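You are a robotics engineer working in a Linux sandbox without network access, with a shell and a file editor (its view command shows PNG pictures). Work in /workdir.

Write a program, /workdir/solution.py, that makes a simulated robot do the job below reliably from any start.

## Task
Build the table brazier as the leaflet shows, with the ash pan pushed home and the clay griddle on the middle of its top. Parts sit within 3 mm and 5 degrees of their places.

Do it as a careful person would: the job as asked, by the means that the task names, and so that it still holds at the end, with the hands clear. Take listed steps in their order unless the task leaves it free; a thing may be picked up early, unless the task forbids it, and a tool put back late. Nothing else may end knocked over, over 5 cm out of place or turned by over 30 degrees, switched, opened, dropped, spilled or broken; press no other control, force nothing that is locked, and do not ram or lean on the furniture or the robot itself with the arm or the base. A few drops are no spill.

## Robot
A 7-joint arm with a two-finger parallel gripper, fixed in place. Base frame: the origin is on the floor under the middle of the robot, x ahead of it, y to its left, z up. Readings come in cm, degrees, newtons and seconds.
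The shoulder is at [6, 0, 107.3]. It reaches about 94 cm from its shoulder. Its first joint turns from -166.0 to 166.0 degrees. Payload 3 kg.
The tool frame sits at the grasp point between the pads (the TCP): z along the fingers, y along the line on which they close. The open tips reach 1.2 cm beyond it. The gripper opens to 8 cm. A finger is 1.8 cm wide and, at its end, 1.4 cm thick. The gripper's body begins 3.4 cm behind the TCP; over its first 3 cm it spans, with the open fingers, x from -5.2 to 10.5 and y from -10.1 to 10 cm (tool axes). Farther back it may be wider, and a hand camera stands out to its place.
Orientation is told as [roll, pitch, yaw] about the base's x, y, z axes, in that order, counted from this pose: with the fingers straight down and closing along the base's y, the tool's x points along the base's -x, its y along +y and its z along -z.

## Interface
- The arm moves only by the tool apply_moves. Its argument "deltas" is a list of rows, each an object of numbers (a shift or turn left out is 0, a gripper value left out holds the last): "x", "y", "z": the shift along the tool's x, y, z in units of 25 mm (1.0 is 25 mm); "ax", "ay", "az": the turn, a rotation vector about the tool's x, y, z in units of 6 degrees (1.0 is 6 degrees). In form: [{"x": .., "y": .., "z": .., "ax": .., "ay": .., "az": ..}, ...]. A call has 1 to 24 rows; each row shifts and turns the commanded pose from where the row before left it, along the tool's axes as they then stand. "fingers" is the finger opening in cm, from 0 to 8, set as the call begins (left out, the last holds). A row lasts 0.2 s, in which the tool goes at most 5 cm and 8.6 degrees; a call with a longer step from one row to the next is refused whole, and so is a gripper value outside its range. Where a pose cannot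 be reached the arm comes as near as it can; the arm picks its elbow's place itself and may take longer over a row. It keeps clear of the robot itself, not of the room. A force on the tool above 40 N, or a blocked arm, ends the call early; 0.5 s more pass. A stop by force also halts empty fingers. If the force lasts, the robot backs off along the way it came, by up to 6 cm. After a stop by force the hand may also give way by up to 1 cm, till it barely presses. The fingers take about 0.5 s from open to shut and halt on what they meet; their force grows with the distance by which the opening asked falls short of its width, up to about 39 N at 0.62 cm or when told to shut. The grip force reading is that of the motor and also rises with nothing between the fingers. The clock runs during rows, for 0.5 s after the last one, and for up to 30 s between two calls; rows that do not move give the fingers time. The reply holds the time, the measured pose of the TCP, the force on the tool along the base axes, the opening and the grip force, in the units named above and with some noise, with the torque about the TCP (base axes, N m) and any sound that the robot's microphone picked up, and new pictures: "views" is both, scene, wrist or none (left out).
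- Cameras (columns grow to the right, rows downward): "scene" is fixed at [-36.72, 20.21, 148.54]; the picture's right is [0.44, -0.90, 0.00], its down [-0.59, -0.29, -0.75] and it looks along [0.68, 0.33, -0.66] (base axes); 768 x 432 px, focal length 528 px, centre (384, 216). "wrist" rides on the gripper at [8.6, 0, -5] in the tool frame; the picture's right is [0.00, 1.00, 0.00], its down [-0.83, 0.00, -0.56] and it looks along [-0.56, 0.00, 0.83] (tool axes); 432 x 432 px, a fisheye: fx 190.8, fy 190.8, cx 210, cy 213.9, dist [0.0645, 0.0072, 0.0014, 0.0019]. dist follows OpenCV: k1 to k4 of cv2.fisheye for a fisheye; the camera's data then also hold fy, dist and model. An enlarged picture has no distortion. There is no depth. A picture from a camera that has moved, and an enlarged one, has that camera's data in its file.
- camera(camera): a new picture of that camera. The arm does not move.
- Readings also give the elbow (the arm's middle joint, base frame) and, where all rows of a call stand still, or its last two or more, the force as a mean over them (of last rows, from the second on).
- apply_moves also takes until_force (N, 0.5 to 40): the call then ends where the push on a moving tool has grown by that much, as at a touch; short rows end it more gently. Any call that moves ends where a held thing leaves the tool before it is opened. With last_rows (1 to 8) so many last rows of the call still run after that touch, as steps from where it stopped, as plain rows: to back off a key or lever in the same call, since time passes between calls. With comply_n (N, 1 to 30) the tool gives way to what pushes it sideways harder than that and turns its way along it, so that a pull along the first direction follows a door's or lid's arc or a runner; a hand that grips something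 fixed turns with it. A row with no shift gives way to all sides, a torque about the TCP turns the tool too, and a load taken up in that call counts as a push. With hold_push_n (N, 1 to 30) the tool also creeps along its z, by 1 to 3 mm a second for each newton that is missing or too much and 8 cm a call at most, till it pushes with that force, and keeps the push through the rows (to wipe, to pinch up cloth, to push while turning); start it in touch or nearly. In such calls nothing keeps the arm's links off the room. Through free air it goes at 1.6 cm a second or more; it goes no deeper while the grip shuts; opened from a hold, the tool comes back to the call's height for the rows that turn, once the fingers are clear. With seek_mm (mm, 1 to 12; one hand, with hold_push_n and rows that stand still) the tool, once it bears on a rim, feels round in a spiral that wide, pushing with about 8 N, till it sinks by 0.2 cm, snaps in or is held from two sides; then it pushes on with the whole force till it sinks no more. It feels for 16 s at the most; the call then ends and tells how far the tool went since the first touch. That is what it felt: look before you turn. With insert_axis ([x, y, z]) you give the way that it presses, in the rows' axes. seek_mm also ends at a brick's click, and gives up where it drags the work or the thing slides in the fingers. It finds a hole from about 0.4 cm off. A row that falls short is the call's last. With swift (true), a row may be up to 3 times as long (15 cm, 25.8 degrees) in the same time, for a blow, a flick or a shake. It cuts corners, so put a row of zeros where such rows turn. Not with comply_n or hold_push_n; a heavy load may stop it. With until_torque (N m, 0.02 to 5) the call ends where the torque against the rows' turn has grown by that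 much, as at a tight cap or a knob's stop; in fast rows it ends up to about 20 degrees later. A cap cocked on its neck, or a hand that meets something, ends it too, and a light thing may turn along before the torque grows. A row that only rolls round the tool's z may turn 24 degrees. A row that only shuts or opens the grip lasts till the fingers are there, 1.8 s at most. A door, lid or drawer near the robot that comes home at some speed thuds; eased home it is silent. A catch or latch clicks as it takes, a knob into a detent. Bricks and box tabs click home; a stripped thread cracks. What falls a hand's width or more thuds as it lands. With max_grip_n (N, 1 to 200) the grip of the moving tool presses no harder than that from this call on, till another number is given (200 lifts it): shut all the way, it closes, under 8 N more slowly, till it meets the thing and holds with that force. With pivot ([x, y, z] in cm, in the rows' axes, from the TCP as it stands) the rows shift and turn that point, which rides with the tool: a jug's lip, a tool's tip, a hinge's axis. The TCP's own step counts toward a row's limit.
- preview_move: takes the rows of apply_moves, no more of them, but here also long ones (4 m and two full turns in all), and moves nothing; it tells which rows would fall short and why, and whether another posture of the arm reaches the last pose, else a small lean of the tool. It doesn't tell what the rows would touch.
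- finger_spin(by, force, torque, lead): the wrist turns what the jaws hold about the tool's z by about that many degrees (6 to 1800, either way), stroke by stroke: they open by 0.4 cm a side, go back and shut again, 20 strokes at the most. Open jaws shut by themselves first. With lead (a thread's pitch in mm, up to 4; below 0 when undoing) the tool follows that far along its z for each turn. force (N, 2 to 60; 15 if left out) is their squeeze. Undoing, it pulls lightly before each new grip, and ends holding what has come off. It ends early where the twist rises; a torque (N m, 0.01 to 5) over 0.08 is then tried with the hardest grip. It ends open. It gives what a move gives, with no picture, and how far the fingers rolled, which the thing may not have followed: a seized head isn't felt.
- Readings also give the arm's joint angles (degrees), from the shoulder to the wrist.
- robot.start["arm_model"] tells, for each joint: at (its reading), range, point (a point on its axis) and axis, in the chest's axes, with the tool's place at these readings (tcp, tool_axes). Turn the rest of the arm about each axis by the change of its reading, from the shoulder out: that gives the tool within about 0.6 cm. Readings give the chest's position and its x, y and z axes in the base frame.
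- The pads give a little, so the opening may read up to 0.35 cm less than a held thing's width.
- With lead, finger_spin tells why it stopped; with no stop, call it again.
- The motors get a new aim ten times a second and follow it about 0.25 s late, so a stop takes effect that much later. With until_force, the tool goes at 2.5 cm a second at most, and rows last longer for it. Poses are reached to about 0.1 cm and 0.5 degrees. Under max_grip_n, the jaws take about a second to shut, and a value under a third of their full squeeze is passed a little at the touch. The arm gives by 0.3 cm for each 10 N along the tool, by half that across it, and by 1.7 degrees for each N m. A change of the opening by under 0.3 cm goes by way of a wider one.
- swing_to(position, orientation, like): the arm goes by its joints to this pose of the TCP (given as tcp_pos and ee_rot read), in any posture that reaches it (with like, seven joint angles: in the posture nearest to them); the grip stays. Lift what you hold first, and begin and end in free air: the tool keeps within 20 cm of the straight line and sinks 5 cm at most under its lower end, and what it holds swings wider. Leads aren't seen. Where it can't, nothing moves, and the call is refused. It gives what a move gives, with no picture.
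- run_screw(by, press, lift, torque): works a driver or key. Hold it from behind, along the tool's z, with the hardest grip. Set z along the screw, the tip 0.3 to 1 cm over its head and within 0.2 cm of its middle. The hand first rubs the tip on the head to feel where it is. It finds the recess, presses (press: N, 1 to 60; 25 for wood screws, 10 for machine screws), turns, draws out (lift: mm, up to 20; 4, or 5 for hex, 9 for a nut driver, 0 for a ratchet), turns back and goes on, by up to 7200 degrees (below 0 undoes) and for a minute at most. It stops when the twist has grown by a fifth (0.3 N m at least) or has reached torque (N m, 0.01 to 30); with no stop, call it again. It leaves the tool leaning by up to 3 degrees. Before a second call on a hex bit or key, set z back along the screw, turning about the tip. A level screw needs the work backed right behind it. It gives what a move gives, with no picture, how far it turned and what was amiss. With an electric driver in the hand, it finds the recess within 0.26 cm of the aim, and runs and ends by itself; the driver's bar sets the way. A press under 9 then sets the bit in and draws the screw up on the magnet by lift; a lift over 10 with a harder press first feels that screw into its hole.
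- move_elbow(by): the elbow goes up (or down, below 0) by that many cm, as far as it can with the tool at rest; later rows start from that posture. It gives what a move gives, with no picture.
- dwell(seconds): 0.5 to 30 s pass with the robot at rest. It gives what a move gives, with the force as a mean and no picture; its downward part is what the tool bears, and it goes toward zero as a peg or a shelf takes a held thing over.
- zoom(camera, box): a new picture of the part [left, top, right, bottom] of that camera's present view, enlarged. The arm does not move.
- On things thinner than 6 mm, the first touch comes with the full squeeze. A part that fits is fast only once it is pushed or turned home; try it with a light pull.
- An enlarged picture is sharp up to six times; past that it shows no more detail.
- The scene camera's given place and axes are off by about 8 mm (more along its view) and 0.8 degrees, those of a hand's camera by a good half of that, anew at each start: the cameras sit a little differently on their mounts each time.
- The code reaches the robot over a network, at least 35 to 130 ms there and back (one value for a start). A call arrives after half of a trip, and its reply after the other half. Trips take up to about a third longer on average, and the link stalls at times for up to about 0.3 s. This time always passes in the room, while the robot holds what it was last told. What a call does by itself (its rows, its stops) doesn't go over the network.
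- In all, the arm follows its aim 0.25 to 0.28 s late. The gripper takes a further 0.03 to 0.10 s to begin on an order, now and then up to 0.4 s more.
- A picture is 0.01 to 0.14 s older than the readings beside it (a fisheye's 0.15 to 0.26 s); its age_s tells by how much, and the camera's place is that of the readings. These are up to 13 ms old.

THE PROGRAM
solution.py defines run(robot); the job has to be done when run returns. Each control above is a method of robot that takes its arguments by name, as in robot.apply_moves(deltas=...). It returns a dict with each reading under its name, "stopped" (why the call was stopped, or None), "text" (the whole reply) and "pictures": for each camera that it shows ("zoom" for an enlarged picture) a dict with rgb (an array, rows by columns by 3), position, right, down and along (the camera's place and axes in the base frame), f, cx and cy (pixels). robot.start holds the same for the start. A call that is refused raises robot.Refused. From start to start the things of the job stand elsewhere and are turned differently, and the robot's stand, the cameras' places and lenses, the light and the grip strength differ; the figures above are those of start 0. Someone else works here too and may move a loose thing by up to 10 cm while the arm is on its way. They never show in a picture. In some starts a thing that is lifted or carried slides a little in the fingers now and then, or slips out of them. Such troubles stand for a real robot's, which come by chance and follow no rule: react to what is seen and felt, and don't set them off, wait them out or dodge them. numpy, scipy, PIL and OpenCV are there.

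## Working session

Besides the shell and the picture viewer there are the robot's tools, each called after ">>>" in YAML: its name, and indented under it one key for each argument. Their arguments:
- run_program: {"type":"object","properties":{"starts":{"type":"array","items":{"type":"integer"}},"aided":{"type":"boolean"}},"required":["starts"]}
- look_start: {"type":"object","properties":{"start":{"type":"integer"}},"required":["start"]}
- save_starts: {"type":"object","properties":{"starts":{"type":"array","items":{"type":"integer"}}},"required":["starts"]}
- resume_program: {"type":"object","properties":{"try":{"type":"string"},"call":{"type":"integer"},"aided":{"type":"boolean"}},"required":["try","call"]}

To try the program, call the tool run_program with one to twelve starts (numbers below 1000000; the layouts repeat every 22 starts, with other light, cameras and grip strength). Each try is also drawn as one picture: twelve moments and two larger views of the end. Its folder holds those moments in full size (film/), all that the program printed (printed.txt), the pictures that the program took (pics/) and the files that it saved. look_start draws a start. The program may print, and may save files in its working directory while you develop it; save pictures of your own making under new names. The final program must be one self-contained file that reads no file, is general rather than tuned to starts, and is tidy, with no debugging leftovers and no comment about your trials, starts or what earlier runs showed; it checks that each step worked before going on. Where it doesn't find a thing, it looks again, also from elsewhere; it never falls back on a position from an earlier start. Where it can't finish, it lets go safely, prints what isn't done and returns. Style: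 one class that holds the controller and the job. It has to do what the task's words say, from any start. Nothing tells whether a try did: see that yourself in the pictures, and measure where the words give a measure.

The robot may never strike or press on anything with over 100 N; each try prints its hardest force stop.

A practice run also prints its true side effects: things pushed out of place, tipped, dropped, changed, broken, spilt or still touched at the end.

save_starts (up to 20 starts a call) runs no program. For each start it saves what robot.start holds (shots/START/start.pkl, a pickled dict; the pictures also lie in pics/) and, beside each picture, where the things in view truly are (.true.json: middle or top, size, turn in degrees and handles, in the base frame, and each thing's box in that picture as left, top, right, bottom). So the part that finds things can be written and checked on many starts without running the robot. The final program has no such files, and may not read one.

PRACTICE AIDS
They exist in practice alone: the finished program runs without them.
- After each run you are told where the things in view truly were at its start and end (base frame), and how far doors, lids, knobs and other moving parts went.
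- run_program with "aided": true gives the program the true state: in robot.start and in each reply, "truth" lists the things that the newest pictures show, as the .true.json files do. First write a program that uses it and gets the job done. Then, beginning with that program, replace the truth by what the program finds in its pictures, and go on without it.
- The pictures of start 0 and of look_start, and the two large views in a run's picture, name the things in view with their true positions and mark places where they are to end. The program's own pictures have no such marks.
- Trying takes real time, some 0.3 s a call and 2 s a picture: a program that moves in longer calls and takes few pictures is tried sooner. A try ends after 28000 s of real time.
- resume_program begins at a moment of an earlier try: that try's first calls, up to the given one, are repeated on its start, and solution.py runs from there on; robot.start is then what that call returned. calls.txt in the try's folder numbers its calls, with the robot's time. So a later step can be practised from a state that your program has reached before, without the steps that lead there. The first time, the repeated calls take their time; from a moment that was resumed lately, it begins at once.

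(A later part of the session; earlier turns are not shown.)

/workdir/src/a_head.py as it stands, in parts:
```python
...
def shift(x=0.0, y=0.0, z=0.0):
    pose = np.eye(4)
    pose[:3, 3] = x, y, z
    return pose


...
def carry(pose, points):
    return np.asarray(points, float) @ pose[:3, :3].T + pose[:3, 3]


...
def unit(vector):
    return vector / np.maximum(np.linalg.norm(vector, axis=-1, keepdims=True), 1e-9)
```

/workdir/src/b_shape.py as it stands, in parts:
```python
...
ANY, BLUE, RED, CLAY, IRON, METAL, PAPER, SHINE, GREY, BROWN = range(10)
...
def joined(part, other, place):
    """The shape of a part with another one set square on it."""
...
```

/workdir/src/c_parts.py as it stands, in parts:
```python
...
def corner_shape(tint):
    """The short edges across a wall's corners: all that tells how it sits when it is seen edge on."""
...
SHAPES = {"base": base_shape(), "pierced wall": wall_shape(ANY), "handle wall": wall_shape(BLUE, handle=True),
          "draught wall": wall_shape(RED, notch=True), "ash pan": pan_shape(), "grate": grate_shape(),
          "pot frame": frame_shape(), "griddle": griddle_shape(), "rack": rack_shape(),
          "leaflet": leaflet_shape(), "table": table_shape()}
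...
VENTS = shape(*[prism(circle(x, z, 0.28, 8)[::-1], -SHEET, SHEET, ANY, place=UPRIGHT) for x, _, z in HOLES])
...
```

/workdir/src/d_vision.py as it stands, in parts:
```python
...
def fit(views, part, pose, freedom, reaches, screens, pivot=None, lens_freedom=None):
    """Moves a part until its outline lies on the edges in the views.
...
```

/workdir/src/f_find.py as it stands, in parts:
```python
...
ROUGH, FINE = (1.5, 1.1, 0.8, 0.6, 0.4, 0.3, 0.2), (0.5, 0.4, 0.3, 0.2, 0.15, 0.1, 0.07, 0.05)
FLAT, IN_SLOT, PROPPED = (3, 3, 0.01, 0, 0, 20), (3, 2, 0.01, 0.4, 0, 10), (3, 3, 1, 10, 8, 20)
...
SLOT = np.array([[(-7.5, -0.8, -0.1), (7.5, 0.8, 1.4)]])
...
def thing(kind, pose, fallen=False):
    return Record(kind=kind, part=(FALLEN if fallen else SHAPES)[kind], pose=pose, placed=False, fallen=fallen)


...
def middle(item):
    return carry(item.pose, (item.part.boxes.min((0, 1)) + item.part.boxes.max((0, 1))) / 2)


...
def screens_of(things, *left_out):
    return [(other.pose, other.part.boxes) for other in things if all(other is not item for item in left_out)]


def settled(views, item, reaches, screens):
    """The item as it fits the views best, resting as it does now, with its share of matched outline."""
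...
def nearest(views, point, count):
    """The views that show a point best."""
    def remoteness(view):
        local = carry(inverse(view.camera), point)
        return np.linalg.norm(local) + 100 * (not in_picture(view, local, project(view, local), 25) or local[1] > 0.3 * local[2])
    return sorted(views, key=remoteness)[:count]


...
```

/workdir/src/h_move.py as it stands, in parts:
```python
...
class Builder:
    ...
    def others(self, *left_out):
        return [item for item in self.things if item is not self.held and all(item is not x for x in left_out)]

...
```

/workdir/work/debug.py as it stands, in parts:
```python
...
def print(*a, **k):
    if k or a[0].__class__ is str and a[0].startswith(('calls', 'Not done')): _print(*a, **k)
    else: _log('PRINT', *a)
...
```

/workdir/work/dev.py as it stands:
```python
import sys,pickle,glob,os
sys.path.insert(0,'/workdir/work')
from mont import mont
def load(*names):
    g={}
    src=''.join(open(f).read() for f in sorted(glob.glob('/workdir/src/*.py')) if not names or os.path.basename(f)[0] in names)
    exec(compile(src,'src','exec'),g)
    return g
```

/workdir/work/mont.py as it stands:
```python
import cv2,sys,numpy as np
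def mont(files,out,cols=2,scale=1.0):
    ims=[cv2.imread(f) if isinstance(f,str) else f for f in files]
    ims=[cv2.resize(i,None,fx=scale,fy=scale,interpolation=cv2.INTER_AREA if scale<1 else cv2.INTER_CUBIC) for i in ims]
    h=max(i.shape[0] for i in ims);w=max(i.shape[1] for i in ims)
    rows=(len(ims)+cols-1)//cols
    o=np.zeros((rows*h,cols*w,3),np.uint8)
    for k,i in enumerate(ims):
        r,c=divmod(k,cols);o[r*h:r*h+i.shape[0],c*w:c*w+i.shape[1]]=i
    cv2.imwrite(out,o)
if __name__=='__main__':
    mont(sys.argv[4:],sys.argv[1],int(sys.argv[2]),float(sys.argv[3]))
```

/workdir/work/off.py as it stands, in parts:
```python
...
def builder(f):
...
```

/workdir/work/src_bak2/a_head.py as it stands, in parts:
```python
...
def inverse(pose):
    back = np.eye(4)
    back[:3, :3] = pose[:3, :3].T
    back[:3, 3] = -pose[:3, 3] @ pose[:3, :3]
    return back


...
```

```bash
cd /workdir/work; ls ../runs | tail -12; cat lg.sh; ./lg.sh 037_start206 'CAL' 110 230
```

```text
035_start115
036_start12
037_start200
037_start201
037_start202
037_start203
037_start204
037_start205
037_start206
037_start207
037_start208
037_start209
#!/bin/bash
# usage: lg.sh runprefix [from-regex] [lines] [width]; calls are joined with the held pose
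cd /workdir/runs/$1*; python3 - "$2" "${3:-80}" "${4:-200}" <<'P'
import sys,re
L=[]
for l in open('log.txt').read().split('\n'):
    if re.match(r'  File|    [a-z~^]| {6,}[~^]',l) or "'views'" in l: continue
    l=re.sub(r'; the commanded pose.*?one| T \[.*?\]| q +(?=$| )| q \[.*?\]|: the force on the tool changed by as.*|apply|\{\}|\'','',l).replace('until_force','uf').replace('the force on the tool changed by as much as asked','F').replace('stopped in row','STOP')
    if l.startswith('      @') and L: L[-1]=re.sub(r'\(.*?\)','@'+l[8:],L[-1],count=1)
    else: L.append(re.sub(' +',' ',l))
k=next((i for i,l in enumerate(L) if re.search(sys.argv[1],l)),0)
print('\n'.join(l[:int(sys.argv[3])] for l in L[k:k+int(sys.argv[2])]))
P
CAL (28.46 45.57 73.97 | -0.0 0.0 -0.1) lens (-0.07 0.48 0.17 | -0.2 0.2 0.1) table (0.00 -18.96 -0.00 | -0.0 0.0 0.0)
 #15 t25.9 7 (19.73 2.20 22.66 | 0.0 10.2 3.7) F [-0.4, 0.1, -0.7] w 8.0 0.0 
 #17 t28.9 7 (26.52 2.26 25.20 | -0.2 -5.0 44.7) F [-0.6, -0.5, -0.4] w 8.0 0.1 
 #19 t32.2 8 (20.40 0.65 23.27 | -0.4 2.7 94.7) F [-0.2, 0.3, -0.2] w 8.0 0.2 
SPOT d001_spot missing [] 
 base 0.84 (0.00 0.00 0.00 | 0.0 0.0 0.0) 
 leaflet 0.00 (3.00 20.29 0.55 | 60.4 0.1 -0.1) 
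 pot frame 0.87 (-22.24 10.37 -0.00 | -0.0 -0.0 -1.8) 
 griddle 0.80 (-20.51 -8.43 -0.00 | -0.0 0.0 174.7) 
 draught wall 0.64 (18.29 -12.28 0.80 | -0.0 0.0 2.1) 
 handle wall 0.79 (24.36 4.91 1.92 | 90.7 -4.5 -111.0) 
 handle wall 0.85 (9.80 11.44 1.72 | 90.3 4.1 87.6) 
 pierced wall 0.50 (18.09 -8.94 0.80 | -0.1 0.0 2.6) 
 rack 0.83 (17.97 -6.11 -0.00 | 0.0 -0.0 2.4) 
 grate 0.80 (34.75 19.33 -0.00 | -0.0 -0.0 91.8) 
 ash pan 0.70 (36.81 -3.39 -0.00 | 0.0 -0.0 12.8)
INSTALL pierced wall call 20 cpu 41
ROUND call 20
 #21 t67.0 16 (20.24 -9.83 18.08 | -0.1 10.1 -17.6) F [-0.3, 0.6, 0.4] w 8.0 0.1 
REMEASURE pierced wall True (18.17 -8.87 0.80 | -0.1 -0.0 2.4) change (0.09 0.07 0.00 | 0.1 0.0 -0.2) err [ 0. 0.1 -0. ] tilt 0/0 d002_re_pierced_wall
TAKE pierced wall (0.00 -0.00 8.45 | 0.0 -0.0 180.0) open 1.3 scoop 0 short 0.0
 #24 t76.1 24 {fingers: 1.3} (18.50 -8.96 15.59 | 0.3 -0.7 163.4) F [-0.5, 0.4, -0.9] w 1.31 0.1 
 #25 t77.4 3 {fingers: 1.3} (18.32 -8.90 15.34 | 0.1 -0.1 -177.7) F [-0.1, -0.4, 0.4] w 1.31 0.0
REMEASURE pierced wall False (18.17 -8.87 0.80 | -0.1 -0.0 2.4) change (0.00 0.00 0.00 | 0.0 0.0 -0.0) err [ 0. 0.1 -0. ] tilt 0/0 d003_re_pierced_wall
RAISE in take the pierced wall is no longer where it was
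PRINT the pierced wall is no longer where it was
 #28 t80.9 5 {uf: 10, fingers: 2.81} (18.35 -8.93 19.34 | 0.1 0.0 -177.6) F [0.2, 0.3, 0.5] w 2.82 0.0
ROUND call 28
 #29 t86.5 23 (20.49 -8.40 18.21 | 0.3 9.7 12.2) F [-0.4, -0.7, -0.3] w 2.82 0.0 
REMEASURE pierced wall True (18.70 -8.81 0.80 | -0.0 -0.0 2.3) change (0.53 0.04 0.00 | 0.1 0.0 -0.0) err [ 0.6 0.1 -0. ] tilt 0/0 d004_re_pierced_wall
TAKE pierced wall (0.00 -0.00 8.45 | 0.0 -0.0 180.0) open 1.3 scoop 0 short 0.0
 #32 t95.5 23 {fingers: 1.3} (18.82 -8.82 15.19 | -0.1 -0.1 -177.7) F [-0.4, 0.9, -1.1] w 1.34 0.2 
REMEASURE pierced wall False (18.70 -8.81 0.80 | -0.0 -0.0 2.3) change (0.00 0.00 0.00 | 0.0 0.0 0.0) err [ 0.6 0.1 -0. ] tilt 0/0 d005_re_pierced_wall
RAISE in take the pierced wall is no longer where it was
PRINT the pierced wall is no longer where it was
 #35 t99.2 6 {uf: 10, fingers: 2.84} (18.75 -8.79 19.14 | -0.1 -0.1 -177.4) F [0.7, 0.2, 0.8] w 2.84 0.1
ROUND call 35
 #36 t104.9 23 (17.82 -9.06 18.48 | -0.3 -5.3 11.4) F [0.0, -0.4, -0.3] w 2.84 0.1 
REMEASURE pierced wall False (18.70 -8.81 0.80 | -0.0 -0.0 2.3) change (0.00 0.00 0.00 | 0.0 0.0 0.0) err [ 0.6 0.1 -0. ] tilt 0/0 d006_re_pierced_wall
 #39 t112.6 17 (17.12 -7.19 18.10 | -0.1 9.8 132.2) F [-0.2, 0.9, -0.2] w 2.84 0.1 
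REMEASURE pierced wall True (18.14 -8.85 0.80 | -0.1 0.0 2.3) change (-0.56 -0.02 0.00 | -0.1 0.0 0.0) err [-0. 0.1 -0. ] tilt 0/0 d007_re_pierced_wall
TAKE pierced wall (0.00 -0.00 8.45 | 0.0 -0.0 180.0) open 1.3 scoop 0 short 0.0
 #42 t120.2 8 {fingers: 1.3} (18.09 -8.89 15.35 | 0.3 -0.1 -177.4) F [0.0, -0.1, 1.0] w 1.32 0.1 
REMEASURE pierced wall False (18.14 -8.85 0.80 | -0.1 0.0 2.3) change (-0.00 0.00 0.00 | 0.0 0.0 -0.0) err [-0. 0.1 -0. ] tilt 0/0 d008_re_pierced_wall
RAISE in take the pierced wall is no longer where it was
PRINT the pierced wall is no longer where it was
 #45 t123.9 5 {uf: 10, fingers: 2.82} (18.21 -8.90 19.32 | 0.2 -0.1 -177.5) F [-0.2, 0.0, 0.5] w 2.84 0.1
ROUND call 45
 #46 t129.6 23 (20.58 -8.41 18.21 | -0.3 10.0 12.2) F [0.3, 0.1, 0.1] w 2.84 0.0 
REMEASURE pierced wall True (18.69 -8.82 0.80 | -0.0 0.0 2.4) change (0.55 0.01 0.00 | 0.1 -0.0 0.0) err [ 0.5 0.1 -0. ] tilt 0/0 d009_re_pierced_wall
TAKE pierced wall (0.00 -0.00 8.45 | 0.0 -0.0 180.0) open 1.3 scoop 0 short 0.0
 #49 t139.0 23 {fingers: 1.3} (18.70 -8.89 15.24 | -0.2 -0.2 -177.6) F [-0.1, -0.1, -0.4] w 1.32 0.1 
REMEASURE pierced wall True (19.23 -8.78 0.80 | 0.1 0.0 2.4) change (0.54 0.02 0.00 | 0.1 -0.0 0.0) err [ 1.1 0.2 -0. ] tilt 0/0 d010_re_pierced_wall
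 #52 t142.4 3 {uf: 6} (19.21 -8.80 11.80 | 0.1 0.2 -177.3) F [-0.8, 0.5, 0.7] w 1.32 0.0
 #53 t144.7 7 {uf: 5} (19.19 -8.94 9.26 | 0.1 0.2 -177.3) F [-0.2, -0.4, -0.4] w 1.32 0.0 
 #54 t146.3 4 {fingers: 0.0} (19.19 -8.95 9.29 | 0.1 0.2 -177.3) F [-0.22, 0.15, 0.5] w 0.22 42.0
 #55 t148.4 7 {uf: 15} @(19.21 -8.97 3.71 | -0.1 0.0 2.6) F [-0.6, 0.2, -2.7] w 0.2 41.7 
 #56 t152.6 16 (0.08 6.76 21.02 | -0.4 -0.1 179.8) F [2.5, -0.3, 3.7] w 0.2 42.1 
 BASE (0.05 0.06 -0.01 | 0.0 -0.0 -0.1) 0.83/1044
SIGHT pierced wall base (0.05 0.06 -0.01 | 0.0 -0.0 -0.1) item (-1.53 6.85 11.55 | 0.4 4.3 -0.3) from grip (-0.94 -0.02 0.98 | -0.1 -4.1 0.1) [0.63/198, 0.37/198, 0.52/139] err [0. 0.2 0. ] tilt 4/4 d011_sight_pierced_wall
 #60 t157.5 3 {uf: 6} @(-0.04 6.45 10.98 | -0.4 -0.5 0.3) F [0.0, -0.3, -2.1] w 0.2 42.3
 #61 t158.3 1 {uf: 6} @(0.06 6.59 11.35 | -0.0 0.1 -0.1) F [0.3, 0.0, -1.2] w 0.2 42.2
 #62 t159.7 14 {uf: 3} @(0.07 6.57 11.20 | -0.0 0.1 0.0) F [0.2, -0.5, -1.0] w 0.2 42.2 STOP 4
 #63 t160.6 1 @(0.05 6.59 11.99 | 0.1 0.1 0.0) F [-0.2, -0.4, -1.5] w 0.2 41.6
 BASE (-0.05 -0.01 0.01 | -0.0 -0.0 0.0) 0.78/1030
SIGHT pierced wall base (-0.05 -0.01 0.01 | -0.0 -0.0 0.0) item (-0.79 6.65 12.04 | 0.1 5.4 0.1) from grip (-0.99 -0.01 0.93 | 0.0 -9.5 -0.0) [0.73/181, 0.79/183, 0.59/140] err [ 0. 0.1 -0. ] tilt 5/5 d012_sight_pierced_wall
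 #67 t165.8 4 {uf: 6} @(0.03 6.62 11.35 | 0.1 0.1 -0.0) F [0.5, 0.3, -1.8] w 0.2 42.5
 #68 t169.3 14 {uf: 3} @(0.10 6.59 10.34 | 0.1 0.2 -0.0) F [-0.4, 0.2, -2.1] w 0.2 42.3 
 #69 t171.3 7 {uf: 4} @(0.10 6.61 9.34 | 0.1 0.2 -0.0) F [0.0, 0.3, -2.0] w 0.2 41.7 
 #70 t176.1 18 {uf: 6} @(0.16 6.68 2.22 | 0.1 0.2 -0.1) F [-1.0, -1.1, -2.2] w 0.2 42.1 STOP 18
 #71 t177.5 4 {comply_n: 1.5} (1.04 6.51 11.81 | -0.1 9.2 -180.0) F [-2.22, 0.63, -2.48] w 0.2 42.5
 #72 t178.8 10 {uf: 4} @(0.16 6.66 2.20 | 0.1 0.2 -0.0) F [-2.8, 0.4, -1.7] w 0.2 42.2 STOP 3
 #73 t180.1 9 {uf: 4} @(0.17 6.68 2.20 | 0.1 0.2 -0.1) F [-0.9, -0.5, -1.4] w 0.2 42.2 STOP 3
 #74 t181.1 9 {uf: 4} @(0.17 6.68 2.23 | 0.1 0.2 -0.1) F [-1.4, -0.4, -2.1] w 0.2 42.2 STOP 2
 #75 t182.6 3 {fingers: 1.3} (1.12 6.58 11.70 | -0.1 9.3 179.9) F [-0.03, -0.07, -0.35] w 1.28 0.0
 #76 t185.6 5 {uf: 10} (0.95 6.45 17.47 | -0.1 9.3 179.9) F [0.2, 0.3, -0.2] w 1.28 0.1
AGAIN call 76
 #77 t189.6 16 (1.74 10.49 23.27 | -0.2 19.9 66.6) F [-0.7, 0.1, -0.4] w 1.28 0.0 
 #79 t193.4 11 (-3.69 6.81 23.19 | 0.1 -5.1 -3.3) F [0.0, 0.3, 1.2] w 1.28 0.2 
 #81 t199.0 19 (3.14 3.81 23.38 | -0.2 -4.9 136.6) F [-0.2, -0.2, -1.0] w 1.28 0.1 
 BASE (0.02 -0.06 -0.03 | 0.0 0.0 -0.2) 0.81/1525
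 #83 t217.9 10 (-3.75 -2.70 29.35 | -0.1 -10.2 67.3) F [0.4, 0.8, -0.6] w 1.28 0.1 
 #85 t223.0 17 (3.03 7.04 29.36 | 0.0 4.8 -173.2) F [-0.6, 0.6, 0.6] w 1.28 0.1 
 #87 t227.3 13 (-0.07 7.35 33.40 | 0.1 14.9 97.2) F [0.1, 0.5, -0.7] w 1.28 0.1 
 BASE (0.01 0.01 -0.02 | 0.0 -0.0 0.0) 0.77/3069
REMEASURE pot frame True (-22.35 10.28 0.04 | -0.0 0.0 -1.6) change (-0.02 0.03 -0.00 | -0.0 0.0 -0.0) err [ 0. 0.1 -0. ] tilt 0/0 d013_re_pot_frame
REMEASURE handle wall True (24.32 5.03 1.85 | 90.7 -4.0 -110.7) change (-0.02 -0.12 -0.02 | -0.1 0.0 -0.5) err [-0. 0.1 -0.1] tilt 91/92 d014_re_handle_wall
REMEASURE handle wall True (9.72 11.49 1.74 | 90.8 4.1 87.8) change (0.01 -0.03 0.02 | 0.6 -0.1 -0.0) err [-0. 0.1 -0.1] tilt 91/90 d015_re_handle_wall
REMEASURE rack True (17.96 -6.02 0.04 | -0.0 -0.0 2.9) change (-0.01 0.01 -0.00 | 0.0 -0.0 0.2) err [-0.1 0. -0. ] tilt 0/0 d016_re_rack
FOUND d017_again
ROUND call 88
 #89 t261.4 13 (19.86 1.92 22.56 | -0.1 10.1 3.7) F [0.5, 0.3, -0.1] w 1.28 0.0 
 #91 t264.4 7 (26.43 2.27 25.23 | -0.1 -5.1 44.5) F [0.0, 0.1, -0.5] w 1.28 0.1 
 #93 t267.7 8 (20.21 0.64 23.11 | -0.1 2.9 95.0) F [-0.2, -0.1, -0.6] w 1.28 0.1 
SPOT d018_spot missing [pierced wall] 
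 base 0.84 (-0.00 0.00 0.00 | 0.0 0.0 0.0) 
 leaflet 0.00 (2.85 20.30 0.60 | 60.4 0.1 0.2) 
 pot frame 0.87 (-22.35 10.28 0.04 | -0.0 0.0 -1.6) 
 griddle 0.80 (-20.50 -8.54 0.04 | 0.0 0.0 175.0) 
 draught wall 0.64 (18.31 -12.19 0.84 | -0.0 0.0 2.4) 
 handle wall 0.79 (24.32 5.03 1.85 | 90.7 -4.0 -110.7) 
 handle wall 0.85 (9.72 11.49 1.74 | 90.8 4.1 87.8) 
 rack 0.83 (17.96 -6.02 0.04 | -0.0 -0.0 2.9) 
 grate 0.80 (34.61 19.50 0.04 | 0.0 0.0 92.1) 
 ash pan 0.70 (36.79 -3.21 0.04 | -0.0 -0.0 13.1)
 #95 t274.5 12 (-19.94 2.15 24.39 | -0.4 10.0 87.3) F [0.5, -0.3, -0.5] w 1.28 0.0 
 #97 t278.8 13 (21.49 0.80 17.89 | 0.1 22.9 47.2) F [-0.1, -0.1, 0.7] w 1.28 0.0 
 #99 t281.9 7 (34.80 -0.37 22.59 | 0.1 7.1 8.5) F [0.4, 0.4, -0.2] w 1.28 0.1 
 #101 t285.5 10 (20.72 8.16 21.88 | -0.4 -0.1 72.7) F [-0.3, 0.5, 0.6] w 1.28 0.1 
SPOT d019_spot missing [pierced wall] 
```

```bash
cd /workdir/work; cat show.sh; ./show.sh 037_start206 'd00[2359]_*.jpg' 1 0.55; cat off.py
```

```text
#!/bin/bash
# usage: show.sh run glob cols scale
cd /workdir/runs/$1*; python3 /workdir/work/mont.py /workdir/work/m1.png ${3:-2} ${4:-0.5} $2
import sys,glob,pickle,time,re,numpy as np
from dev import load
M=load(); globals().update({k:v for k,v in M.items() if not k.startswith('__')})
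START=pickle.load(open('/workdir/shots/0/start.pkl','rb'))
def rel(D): return '(%.2f %.2f %.2f | %.1f %.1f %.1f)' % (*D[:3, 3], *Rotation.from_matrix(D[:3, :3]).as_euler('xyz', degrees=True))
def builder(f):
    d=pickle.load(open(glob.glob(f)[0],'rb')); views,st=d if isinstance(d,tuple) else ([],d)
    views=[Record(**dict(v,rgb=v['rgb'].astype(np.float32))) for v in views]
    b=Builder(Record(start=START)); vars(b).update(st['rest']); b.lenses=st['lenses']; b.bias=np.eye(4)
    b.things=[Record(part=(FALLEN if t.get('fallen') else SHAPES)[t['kind']], **{k:(Record(**v) if isinstance(v,dict) else v) for k,v in t.items()}) for t in st['things']]
    for t in b.things: t.fallen=getattr(t,'fallen',False)
    b.base=b.things[0]; b.table.pose=st.get('table',b.base.pose@shift(y=-18.9)); b.held=next((t for t,h in zip(b.things,st['held']) if h),None)
    for k,p in STEPS[:len(b.done)]: b.base.part=joined(b.base.part,SHAPES[k],p)
    if views: put(b,views[0].hand[0],5.15)
    return b,views
def put(b,T,w=8):
    b.reply={'tcp_pos':T[:3,3],'ee_rot':Rotation.from_matrix((T@DOWN)[:3,:3]).as_euler('xyz',degrees=True),'grip_width':w,'joint angles':np.degrees(postures(b.arm,T)[0][0])}
```

View /workdir/work/m1.png

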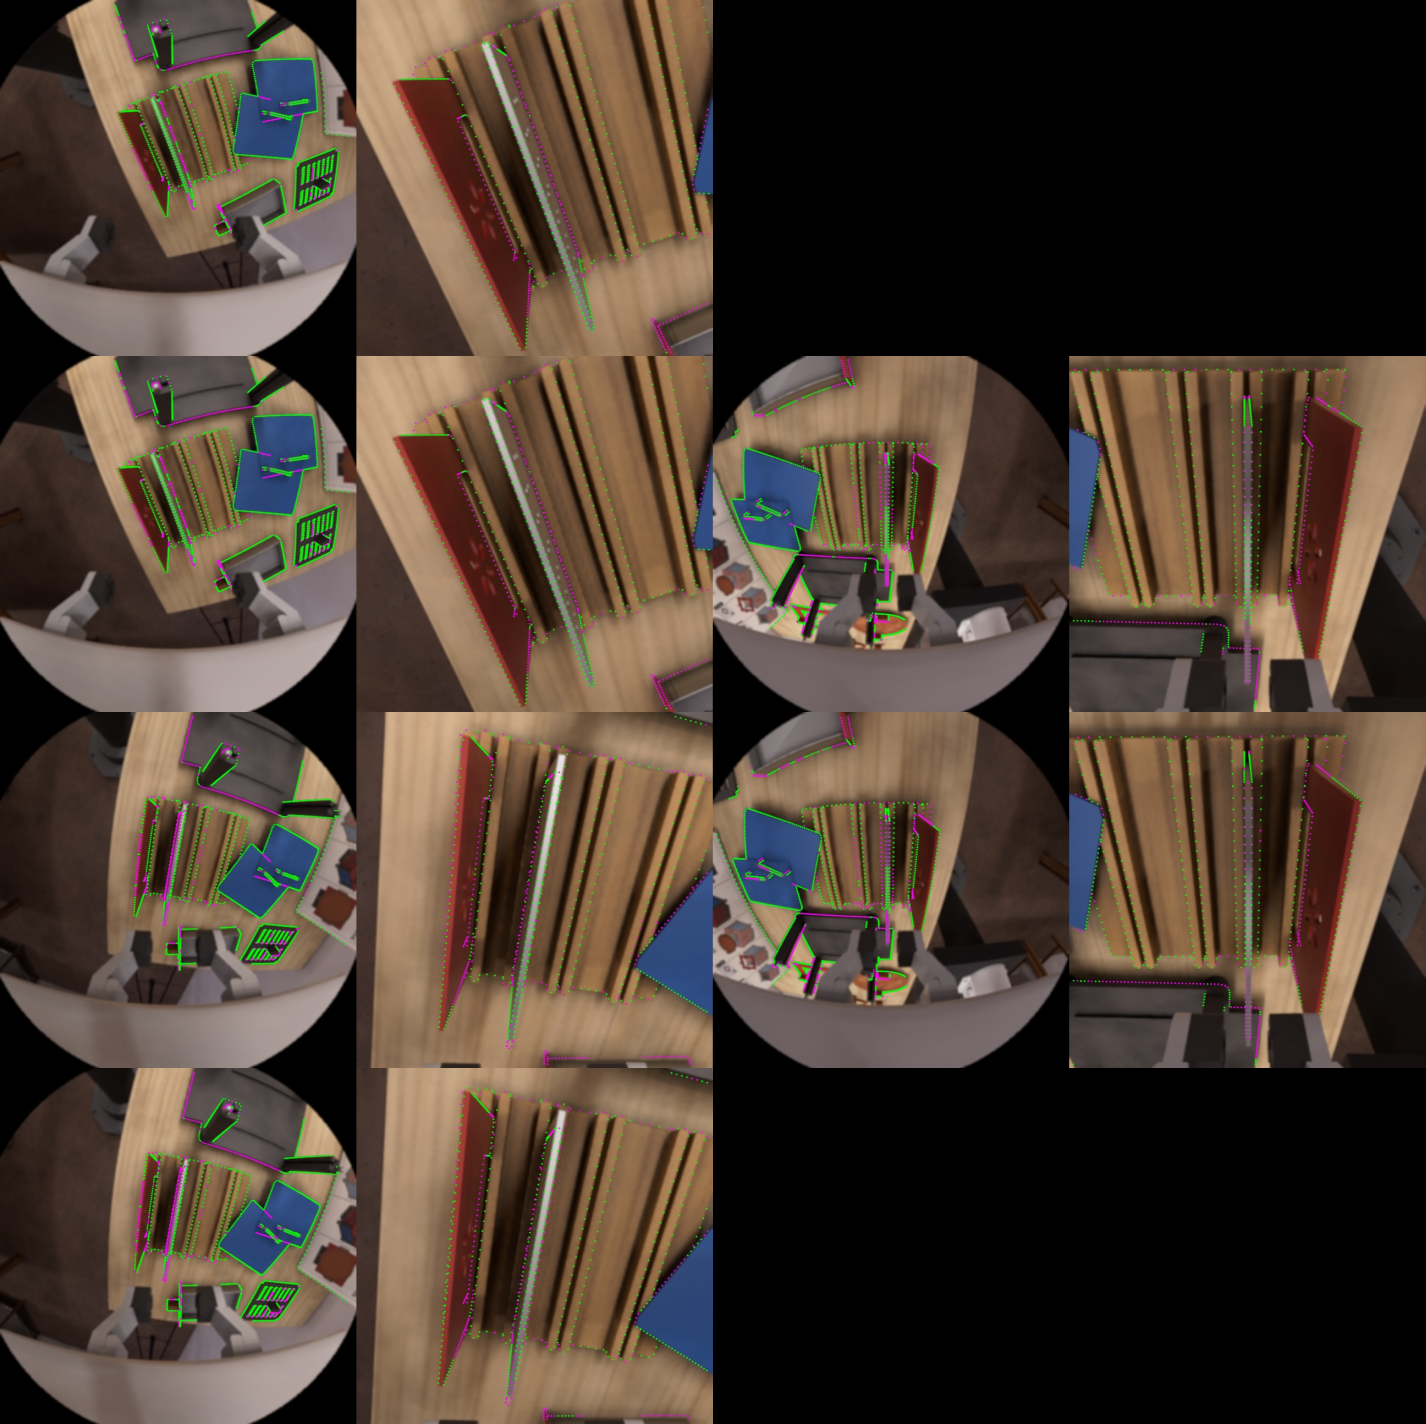

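```bash
cd /workdir/runs; ls 037_start206 | grep -v '^d0\|^state'; grep -H "REMEASURE pierced" 03[4-7]*/log.txt | sed 's/\/log.txt:REMEASURE pierced wall//' | cut -c1-170 | head -90
```

```text
calls.txt
film
film.png
log.txt
pics
printed.txt
solution.py
034_start100 True (18.51 -10.64 0.80 | 0.2 0.0 3.7) change (0.04 0.02 0.00 | 0.1 0.0 -0.0)  d002_re_pierced_wall
034_start100 True (18.50 -10.66 0.80 | 0.1 0.0 3.7) change (-0.01 -0.02 -0.00 | -0.0 -0.0 -0.0)  d003_re_pierced_wall
034_start100 True (0.03 6.58 1.84 | 0.0 -0.3 0.3) change (0.03 -0.02 0.04 | 0.0 -0.3 0.3)  d006_re_pierced_wall
034_start101 True (20.20 -11.06 0.80 | 0.0 0.0 -2.3) change (0.08 0.03 0.00 | 0.0 -0.0 0.3)  d002_re_pierced_wall
034_start101 True (20.20 -11.08 0.80 | -0.1 -0.0 -2.5) change (0.00 -0.03 0.00 | -0.1 -0.0 -0.2)  d003_re_pierced_wall
034_start101 True (-0.06 6.57 1.88 | 0.1 -0.1 -0.1) change (-0.06 -0.03 0.08 | 0.1 -0.1 -0.1)  d005_re_pierced_wall
034_start102 True (23.41 -8.39 0.80 | 0.2 0.0 -5.9) change (0.05 0.02 0.00 | -0.0 -0.0 -0.2)  d004_re_pierced_wall
034_start102 True (23.37 -8.41 0.80 | 0.1 0.0 -5.8) change (-0.03 -0.02 0.00 | -0.1 0.0 0.1)  d005_re_pierced_wall
034_start102 True (0.01 6.54 1.88 | 0.2 -0.1 0.1) change (0.01 -0.06 0.08 | 0.2 -0.1 0.1)  d008_re_pierced_wall
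034_start103 True (17.77 -9.33 0.80 | -0.0 -0.0 173.4) change (0.03 -0.07 0.00 | -0.0 -0.0 -0.0)  d002_re_pierced_wall
034_start103 True (17.77 -9.31 0.80 | -0.2 -0.0 173.4) change (-0.00 -0.02 0.00 | -0.1 -0.0 -0.0)  d003_re_pierced_wall
034_start103 True (-0.02 6.62 1.87 | -0.1 -0.2 179.8) change (0.02 -0.02 0.07 | -0.1 -0.2 -0.2)  d005_re_pierced_wall
034_start104 True (19.42 -10.13 0.81 | 0.3 -0.0 10.0) change (-0.01 0.04 0.00 | 0.1 -0.0 0.0)  d002_re_pierced_wall
034_start104 True (19.42 -10.14 0.81 | 0.2 -0.0 10.0) change (-0.00 -0.01 0.00 | -0.0 0.0 0.0)  d003_re_pierced_wall
034_start104 True (-0.01 6.56 1.86 | 0.1 -0.3 0.1) change (-0.01 -0.04 0.06 | 0.1 -0.3 0.1)  d006_re_pierced_wall
034_start105 True (19.20 -8.55 0.80 | 0.1 0.0 172.5) change (-0.03 -0.02 0.00 | -0.0 -0.0 -0.1)  d002_re_pierced_wall
034_start105 True (19.20 -8.52 0.80 | 0.1 -0.0 172.5) change (0.00 -0.02 0.00 | 0.0 -0.0 0.1)  d003_re_pierced_wall
034_start105 True (-0.01 6.49 1.86 | -0.0 -0.2 179.9) change (0.01 0.11 0.06 | -0.0 -0.2 -0.1)  d005_re_pierced_wall
034_start106 True (19.31 -7.06 0.80 | -0.2 -0.0 179.5) change (-0.02 -0.04 0.00 | 0.2 0.0 -0.1)  d002_re_pierced_wall
034_start106 True (19.32 -7.10 0.80 | -0.1 -0.0 179.7) change (-0.01 0.04 0.00 | 0.1 -0.0 0.2)  d003_re_pierced_wall
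034_start107 True (19.63 -8.74 0.80 | 0.0 -0.0 174.1) change (0.18 -0.03 0.00 | -0.1 -0.0 -0.1)  d002_re_pierced_wall
034_start107 True (19.32 -8.67 0.80 | -0.1 0.0 174.3) change (0.31 -0.04 0.00 | -0.1 0.0 0.2)  d003_re_pierced_wall
034_start107 True (0.02 6.59 1.87 | -0.1 -0.1 179.9) change (-0.02 0.01 0.07 | -0.1 -0.1 -0.1)  d006_re_pierced_wall
034_start108 True (21.90 -7.22 0.80 | -0.2 -0.0 -175.4) change (-0.29 -0.03 0.00 | 0.0 -0.0 0.1)  d002_re_pierced_wall
034_start108 True (21.87 -7.24 0.80 | -0.2 -0.0 -175.4) change (0.03 0.02 0.00 | -0.0 -0.0 -0.0)  d003_re_pierced_wall
034_start108 True (0.00 6.59 1.91 | -0.3 0.1 179.6) change (-0.00 0.01 0.11 | -0.3 0.1 -0.4)  d006_re_pierced_wall
034_start109 True (17.51 -9.11 0.80 | 0.0 0.0 178.4) change (-0.05 -0.04 0.00 | -0.1 -0.0 -0.1)  d002_re_pierced_wall
034_start109 True (17.52 -9.13 0.80 | 0.1 0.0 178.2) change (-0.01 0.02 -0.00 | 0.0 0.0 -0.2)  d003_re_pierced_wall
034_start109 True (-0.02 6.56 1.89 | -0.2 -0.3 179.9) change (0.02 0.04 0.09 | -0.2 -0.3 -0.1)  d006_re_pierced_wall
034_start110 True (19.46 -7.92 0.80 | 0.0 0.0 170.8) change (0.07 -0.10 0.00 | 0.1 -0.0 0.0)  d002_re_pierced_wall
034_start110 True (19.46 -7.95 0.80 | 0.2 0.0 170.8) change (-0.00 0.03 0.00 | 0.2 -0.0 0.0)  d003_re_pierced_wall
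034_start110 True (-0.04 6.61 1.87 | -0.2 -0.1 -180.0) change (0.04 -0.01 0.07 | -0.2 -0.1 0.0)  d006_re_pierced_wall
034_start111 True (17.84 -9.48 0.80 | 0.2 0.0 -2.5) change (-0.02 0.08 0.00 | 0.2 0.0 -0.2)  d002_re_pierced_wall
034_start111 True (17.86 -9.44 0.80 | 0.3 0.0 -2.6) change (0.02 0.04 0.00 | 0.1 0.0 -0.1)  d003_re_pierced_wall
034_start111 True (0.02 6.58 1.87 | 0.0 -0.3 0.1) change (0.02 -0.02 0.07 | 0.0 -0.3 0.1)  d005_re_pierced_wall
035_start112 True (18.69 -9.79 0.80 | -0.0 0.0 -4.3) change (-0.04 0.02 0.00 | -0.1 -0.0 -0.0)  d002_re_pierced_wall
035_start112 True (18.68 -9.78 0.80 | -0.0 0.0 -4.3) change (-0.01 0.01 0.00 | -0.0 -0.0 -0.0)  d003_re_pierced_wall
035_start112 True (0.00 6.63 1.88 | -0.2 -0.1 0.3) change (0.00 0.03 0.08 | -0.2 -0.1 0.3)  d005_re_pierced_wall
035_start113 True (18.58 -8.49 0.80 | 0.2 -0.0 176.0) change (0.01 -0.04 0.00 | 0.0 0.0 -0.0)  d002_re_pierced_wall
035_start113 True (18.59 -8.46 0.80 | 0.1 -0.0 176.0) change (-0.00 -0.03 0.00 | -0.1 0.0 0.0)  d003_re_pierced_wall
035_start113 True (0.01 6.63 1.87 | -0.2 -0.2 179.9) change (-0.01 -0.03 0.07 | -0.2 -0.2 -0.1)  d006_re_pierced_wall
035_start114 True (19.42 -8.37 0.80 | -0.2 0.0 0.0) change (-0.05 0.05 0.00 | 0.1 -0.0 0.0)  d002_re_pierced_wall
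035_start114 True (19.45 -8.30 0.80 | 0.1 0.0 0.1) change (0.02 0.07 0.00 | 0.3 -0.0 0.1)  d003_re_pierced_wall
035_start114 False (0.00 6.60 1.80 | 0.0 0.0 0.0) change (-0.00 0.00 0.00 | 0.0 0.0 0.0)  d005_re_pierced_wall
035_start114 False (0.00 6.60 1.80 | 0.0 0.0 -0.0) change (0.00 0.00 0.00 | 0.0 0.0 -0.0)  d006_re_pierced_wall
035_start114 False (0.00 6.60 1.80 | -0.0 0.0 -0.0) change (0.00 0.00 0.00 | -0.0 0.0 -0.0)  d007_re_pierced_wall
035_start114 False (0.00 6.60 1.80 | 0.0 0.0 -0.0) change (-0.00 0.00 0.00 | 0.0 0.0 -0.0)  d008_re_pierced_wall
035_start114 False (19.07 -11.11 10.50 | -162.0 5.2 -0.3) change (0.00 0.00 0.00 | -0.0 0.0 -0.0)  d012_re_pierced_wall
035_start114 False (19.07 -11.11 10.50 | -162.0 5.2 -0.3) change (0.00 0.00 0.00 | -0.0 0.0 -0.0)  d013_re_pierced_wall
035_start114 False (19.07 -11.11 10.50 | -162.0 5.2 -0.3) change (0.00 0.00 0.00 | -0.0 0.0 -0.0)  d014_re_pierced_wall
035_start114 True (19.20 -10.98 9.98 | -158.5 -3.3 0.2) change (-0.38 0.14 0.63 | 0.5 3.8 0.1)  d020_re_pierced_wall
035_start114 True (18.76 -11.11 9.85 | -156.8 -7.8 -1.8) change (-0.45 0.16 0.06 | 1.5 5.0 0.2)  d021_re_pierced_wall
035_start114 True (18.92 -11.29 9.97 | -157.7 -5.3 1.4) change (0.18 0.12 -0.16 | -0.5 -3.7 -2.0)  d022_re_pierced_wall
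035_start114 False (18.92 -11.29 9.97 | -157.7 -5.3 1.4) change (0.00 0.00 -0.00 | 0.0 0.0 0.0)  d023_re_pierced_wall
035_start114 False (18.92 -11.29 9.97 | -157.7 -5.3 1.4) change (0.00 0.00 -0.00 | 0.0 0.0 0.0)  d024_re_pierced_wall
035_start114 True (19.72 -11.07 9.77 | -160.0 -2.0 1.0) change (0.78 -0.07 0.33 | -2.3 -2.8 1.6)  d025_re_pierced_wall
035_start114 False (19.72 -11.07 9.77 | -160.0 -2.0 1.0) change (0.00 0.00 0.00 | 0.0 0.0 0.0)  d026_re_pierced_wall
035_start114 False (19.72 -11.07 9.77 | -160.0 -2.0 1.0) change (0.00 0.00 0.00 | 0.0 0.0 0.0)  d027_re_pierced_wall
035_start114 False (19.72 -11.07 9.77 | -160.0 -2.0 1.0) change (0.00 0.00 0.00 | 0.0 0.0 0.0)  d028_re_pierced_wall
035_start114 False (19.50 -11.27 10.66 | 159.1 0.4 -178.5) change (0.00 0.00 0.00 | -0.0 0.0 0.0)  d034_re_pierced_wall
035_start114 False (19.50 -11.27 10.66 | 159.1 0.4 -178.5) change (0.00 0.00 0.00 | -0.0 0.0 0.0)  d035_re_pierced_wall
035_start114 True (19.57 -11.55 10.93 | 158.0 0.8 -179.2) change (-0.06 -0.17 -0.36 | -1.1 -0.7 0.5)  d036_re_pierced_wall
035_start114 False (19.57 -11.55 10.93 | 158.0 0.8 -179.2) change (-0.00 -0.00 0.00 | -0.0 0.0 0.0)  d037_re_pierced_wall
035_start114 False (19.57 -11.55 10.93 | 158.0 0.8 -179.2) change (-0.00 -0.00 0.00 | -0.0 0.0 0.0)  d038_re_pierced_wall
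035_start114 False (19.57 -11.55 10.93 | 158.0 0.8 -179.2) change (-0.00 -0.00 0.00 | -0.0 0.0 0.0)  d039_re_pierced_wall
035_start114 False (19.63 -11.27 10.67 | 158.9 0.4 -178.1) change (0.00 -0.00 -0.00 | -0.0 0.0 0.0)  d045_re_pierced_wall
035_start114 True (19.65 -11.11 9.71 | 158.3 0.5 -178.4) change (-0.01 -0.20 0.95 | -0.6 -0.2 0.3)  d046_re_pierced_wall
035_start114 False (19.65 -11.11 9.71 | 158.3 0.5 -178.4) change (0.00 0.00 0.00 | 0.0 0.0 0.0)  d047_re_pierced_wall
035_start114 False (19.65 -11.11 9.71 | 158.3 0.5 -178.4) change (0.00 0.00 0.00 | 0.0 0.0 0.0)  d048_re_pierced_wall
035_start114 True (19.38 -11.40 10.19 | 157.9 3.5 -179.2) change (0.27 -0.08 -0.55 | -0.3 -3.1 -0.4)  d049_re_pierced_wall
035_start114 True (19.26 -11.54 10.16 | 157.6 11.4 178.7) change (0.13 -0.14 -0.03 | 0.0 -8.1 -1.0)  d050_re_pierced_wall
035_start114 False (19.26 -11.54 10.16 | 157.6 11.4 178.7) change (0.00 0.00 0.00 | 0.0 0.0 -0.0)  d051_re_pierced_wall
035_start114 False (19.26 -11.54 10.16 | 157.6 11.4 178.7) change (0.00 0.00 0.00 | 0.0 0.0 -0.0)  d052_re_pierced_wall
035_start114 False (19.26 -11.54 10.16 | 157.6 11.4 178.7) change (0.00 0.00 0.00 | 0.0 0.0 -0.0)  d053_re_pierced_wall
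035_start115 True (20.01 -10.78 0.80 | 0.0 0.0 -178.6) change (-0.04 -0.03 0.00 | -0.0 -0.0 -0.0)  d002_re_pierced_wall
035_start115 True (20.02 -10.78 0.80 | 0.0 0.0 -178.7) change (-0.01 0.01 -0.00 | -0.0 -0.0 -0.1)  d003_re_pierced_wall
035_start115 True (0.00 6.56 1.81 | -0.2 0.0 179.9) change (-0.00 0.04 0.01 | -0.2 0.0 -0.1)  d009_re_pierced_wall
036_start12 True (18.27 -7.41 2.05 | 47.7 -0.2 3.6) change (0.01 -0.01 -0.09 | -0.9 0.3 -0.0) err [-0.1  0.1 -0. ] tilt 48/48 d007_re_pierced_wall
036_start12 True (18.30 -7.28 1.98 | 48.5 -0.1 3.4) change (0.04 0.03 -0.14 | 0.8 -0.0 -0.2) err [-0.   0.2 -0.1] tilt 49/48 d008_re_pierced_wall
036_start12 True (13.83 -7.70 2.18 | 47.9 0.5 3.3) change (0.43 0.03 0.27 | -0.6 0.3 -0.5) err [-4.5 -0.2  0.1] tilt 48/48 d009_re_pierced_wall
036_start12 True (13.84 -7.70 2.13 | 48.2 0.2 3.6) change (0.01 -0.05 -0.03 | 0.3 0.1 0.4) err [-4.5 -0.3  0. ] tilt 48/48 d010_re_pierced_wall
036_start12 True (18.48 -10.92 1.53 | -20.3 -0.4 -177.1) change (0.06 -0.05 0.01 | 0.3 -0.9 -1.6) err [ 0.1 -1.7  0.6] tilt 20/48 d021_re_pierced_wall
036_start12 False (18.48 -10.92 1.53 | -20.3 -0.4 -177.1) change (0.00 0.00 0.00 | 0.0 0.0 -0.0) err [ 0.1 -1.7  0.6] tilt 20/48 d022_re_pierced_wall
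036_start12 False (18.48 -10.92 1.53 | -20.3 -0.4 -177.1) change (0.00 0.00 0.00 | 0.0 0.0 -0.0) err [ 0.1 -1.7  0.6] tilt 20/48 d023_re_pierced_wall
036_start12 False (18.48 -10.92 1.53 | -20.3 -0.4 -177.1) change (0.00 0.00 0.00 | 0.0 0.0 -0.0) err [ 0.1 -1.7  0.6] tilt 20/48 d024_re_pierced_wall
036_start12 False (18.48 -10.92 1.53 | -20.3 -0.4 -177.1) change (0.00 0.00 0.00 | 0.0 0.0 -0.0) err [ 0.1 -1.7  0.6] tilt 20/48 d025_re_pierced_wall
036_start12 False (23.01 -4.57 6.51 | 109.8 -17.1 -8.3) change (0.00 0.00 0.00 | 0.0 0.0 0.0) err [ 4.4  1.9 -0.1] tilt 109/48 d035_re_pierced_wall
036_start12 True (23.15 -4.71 6.49 | 110.9 -13.5 -8.1) change (0.15 -0.03 0.14 | 1.2 -1.1 -3.5) err [ 4.4  1.8 -0.2] tilt 110/48 d036_re_pierced_wall
036_start12 False (23.15 -4.71 6.49 | 110.9 -13.5 -8.1) change (0.00 -0.00 0.00 | -0.0 0.0 0.0) err [ 4.4  1.8 -0.2] tilt 110/48 d037_re_pierced_wall
036_start12 False (23.15 -4.71 6.49 | 110.9 -13.5 -8.1) change (0.00 -0.00 0.00 | -0.0 0.0 0.0) err [ 4.4  1.8 -0.2] tilt 110/48 d038_re_pierced_wall
```

```bash
cd /workdir/work; cat > e20.py <<'E'
from off import *
for f in sorted(glob.glob('/workdir/runs/03[457]*/d00[2-5]_re_pierced*.pkl')):
    b,views=builder(f)
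    if len(views)<4: continue
    it=next(t for t in b.things if t.kind=='pierced wall')
    if it.placed or it.fallen: continue
    scr=screens_of(b.others(it))
    eye=carry(inverse(it.pose),views[0].camera[:3,3])-(0,0,4.5)
    a=settled(views[:2],it,(),scr); l=settled(views[2:],it,(),scr)
    gone=[settled(views[2:],thing(it.kind,it.pose@shift(y=y)),(),scr).score for y in (1.2,-1.2,6)]
    xs=[carry(inverse(it.pose),settled(views,thing(it.kind,it.pose@shift(x)),ROUGH[2:]+FINE[3:],scr).pose[:3,3])[0] for x in (0.6,-0.6)]
    rack=next(t for t in b.things if t.kind=='rack')
    print(f[14:31],'eye',unit(eye).round(2),'first %.2f latest %.2f/%d'%(a.score,l.score,l.count),'gone',np.round(gone,2),'x',np.round(xs,2),'rackx %.2f'%carry(inverse(rack.pose),it.pose[:3,3])[0])
E
python3 e20.py
```

```text
034_start100/d003 eye [-0.23  0.1   0.97] first 0.86 latest 0.89/360 gone [0. 0. 0.] x [ 0.03 -0.89] rackx 0.01
034_start101/d003 eye [-0.48  0.12  0.87] first 0.87 latest 0.84/444 gone [0. 0. 0.] x [ 0.32 -0.01] rackx 0.10
034_start102/d005 eye [-0.52 -0.09  0.85] first 0.85 latest 0.87/360 gone [0.04 0.04 0.18] x [0.02 0.01] rackx 0.02
034_start103/d003 eye [ 0.5  -0.01  0.86] first 0.81 latest 0.76/360 gone [0.   0.01 0.04] x [0. 0.] rackx 0.00
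034_start104/d003 eye [-0.24  0.11  0.97] first 0.90 latest 0.89/360 gone [0.01 0.01 0.11] x [ 0.02 -0.79] rackx -0.02
034_start105/d003 eye [ 0.49 -0.08  0.87] first 0.82 latest 0.58/360 gone [0.   0.   0.01] x [ 0.2  -0.57] rackx -0.02
034_start106/d003 eye [0.27 0.09 0.96] first 0.91 latest 0.90/444 gone [0.01 0.   0.02] x [ 0.55 -0.  ] rackx -0.02
034_start107/d003 eye [ 0.47 -0.05  0.88] first 0.82 latest 0.91/360 gone [0.   0.   0.01] x [ 0.6  -0.55] rackx -0.54
034_start108/d003 eye [0.49 0.13 0.86] first 0.83 latest 0.90/360 gone [0.06 0.04 0.  ] x [ 0.26 -0.02] rackx 0.25
034_start109/d003 eye [ 0.5  -0.06  0.86] first 0.82 latest 0.95/360 gone [0.02 0.   0.  ] x [ 0.01 -0.  ] rackx -0.00
034_start110/d003 eye [0.7  0.01 0.72] first 0.85 latest 0.92/360 gone [0.   0.01 0.08] x [ 0.   -0.67] rackx -0.03
034_start111/d003 eye [-0.24  0.09  0.97] first 0.88 latest 0.82/444 gone [0.1  0.01 0.01] x [ 0.33 -0.47] rackx -0.02
035_start112/d003 eye [-0.49  0.08  0.87] first 0.83 latest 0.86/360 gone [0. 0. 0.] x [ 0.   -0.08] rackx -0.01
035_start113/d003 eye [ 0.49 -0.06  0.87] first 0.89 latest 0.90/360 gone [0.   0.   0.01] x [0.02 0.  ] rackx -0.01
035_start114/d003 eye [-0.25  0.06  0.97] first 0.85 latest 0.35/360 gone [0. 0. 0.] x [ 0.84 -0.45] rackx -0.01
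035_start115/d003 eye [ 0.27 -0.05  0.96] first 0.85 latest 0.75/360 gone [0.04 0.   0.  ] x [ 0.   -0.88] rackx 0.04
037_start200/d003 eye [-0.27  0.01  0.96] first 0.96 latest 0.89/360 gone [0.   0.04 0.  ] x [ 0. -0.] rackx -0.01
037_start201/d003 eye [ 0.22 -0.13  0.97] first 0.87 latest 0.85/360 gone [0.01 0.01 0.  ] x [ 0.49 -0.02] rackx 0.06
037_start202/d003 eye [ 0.24 -0.07  0.97] first 0.90 latest 0.79/360 gone [0.   0.   0.01] x [ 0.36 -1.01] rackx -0.00
037_start203/d003 eye [-0.27  0.01  0.96] first 0.90 latest 0.48/360 gone [0. 0. 0.] x [ 0.04 -0.6 ] rackx 0.59
037_start204/d003 eye [ 0.25 -0.08  0.97] first 0.86 latest 0.76/360 gone [0.05 0.04 0.04] x [ 0.49 -0.51] rackx -0.13
037_start205/d003 eye [-0.24  0.07  0.97] first 0.88 latest 0.88/360 gone [0.   0.11 0.  ] x [ 0.36 -0.35] rackx -0.02
037_start206/d003 eye [-0.23  0.07  0.97] first 0.83 latest 0.28/444 gone [0. 0. 0.] x [ 0.79 -0.01] rackx 0.08
037_start206/d005 eye [-0.26 -0.05  0.96] first 0.64 latest 0.19/444 gone [0. 0. 0.] x [ 0.73 -0.07] rackx 0.61
037_start207/d003 eye [-0.25  0.06  0.97] first 0.86 latest 0.45/444 gone [0.   0.02 0.  ] x [ 0.64 -0.51] rackx -0.02
037_start208/d003 eye [0.3  0.04 0.95] first 0.75 latest 0.94/360 gone [0.11 0.04 0.  ] x [ 0.33 -0.57] rackx 0.47
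037_start209/d003 eye [-0.29 -0.03  0.96] first 0.75 latest 0.65/360 gone [0.   0.04 0.14] x [ 0.48 -0.18] rackx 1.07
```

```bash
cd /workdir/work; cat > e21.py <<'E'
from off import *
P=SHAPES['pierced wall']; C=joined(P,corner_shape(ANY),np.eye(4)); V=joined(C,VENTS,np.eye(4))
out=[]
for f in sorted(glob.glob('/workdir/runs/03[457]*/d00[2-3]_re_pierced*.pkl')):
    b,views=builder(f)
    if len(views)<4: continue
    it=next(t for t in b.things if t.kind=='pierced wall')
    if it.placed or it.fallen: continue
    _,sv=builder(f.rsplit('/',1)[0]+'/d001*.pkl')
    rack=next(t for t in b.things if t.kind=='rack')
    it.pose=it.pose@shift(carry(inverse(it.pose),rack.pose[:3,3])[0])
    scr=screens_of(b.others(it))+[(it.pose,SLOT)]
    sv=nearest(sv,middle(it),3)
    row=[]
    for part,vs in ((P,views),(C,views),(P,sv),(V,sv),(C,views+sv),(V,views+sv)):
        row+=[carry(inverse(it.pose),fit(vs,part,it.pose@shift(x),IN_SLOT,ROUGH[2:]+FINE[3:],scr,it.pose)[0][:3,3])[0] for x in (0.6,0,-0.6)]
    out.append(row)
out=np.abs(np.array(out)).reshape(len(out),-1,3)
print(out.mean(0).round(2)); print(out.max(0).round(2))
E
python3 e21.py
```

```text
[[0.32 0.05 0.36]
 [0.12 0.03 0.1 ]
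 [0.23 0.03 0.25]
 [0.17 0.03 0.19]
 [0.05 0.03 0.05]
 [0.07 0.03 0.08]]
[[1.02 0.4  1.01]
 [0.82 0.13 0.63]
 [1.1  0.09 1.  ]
 [0.77 0.06 0.98]
 [0.61 0.12 0.38]
 [0.53 0.12 0.61]]
```

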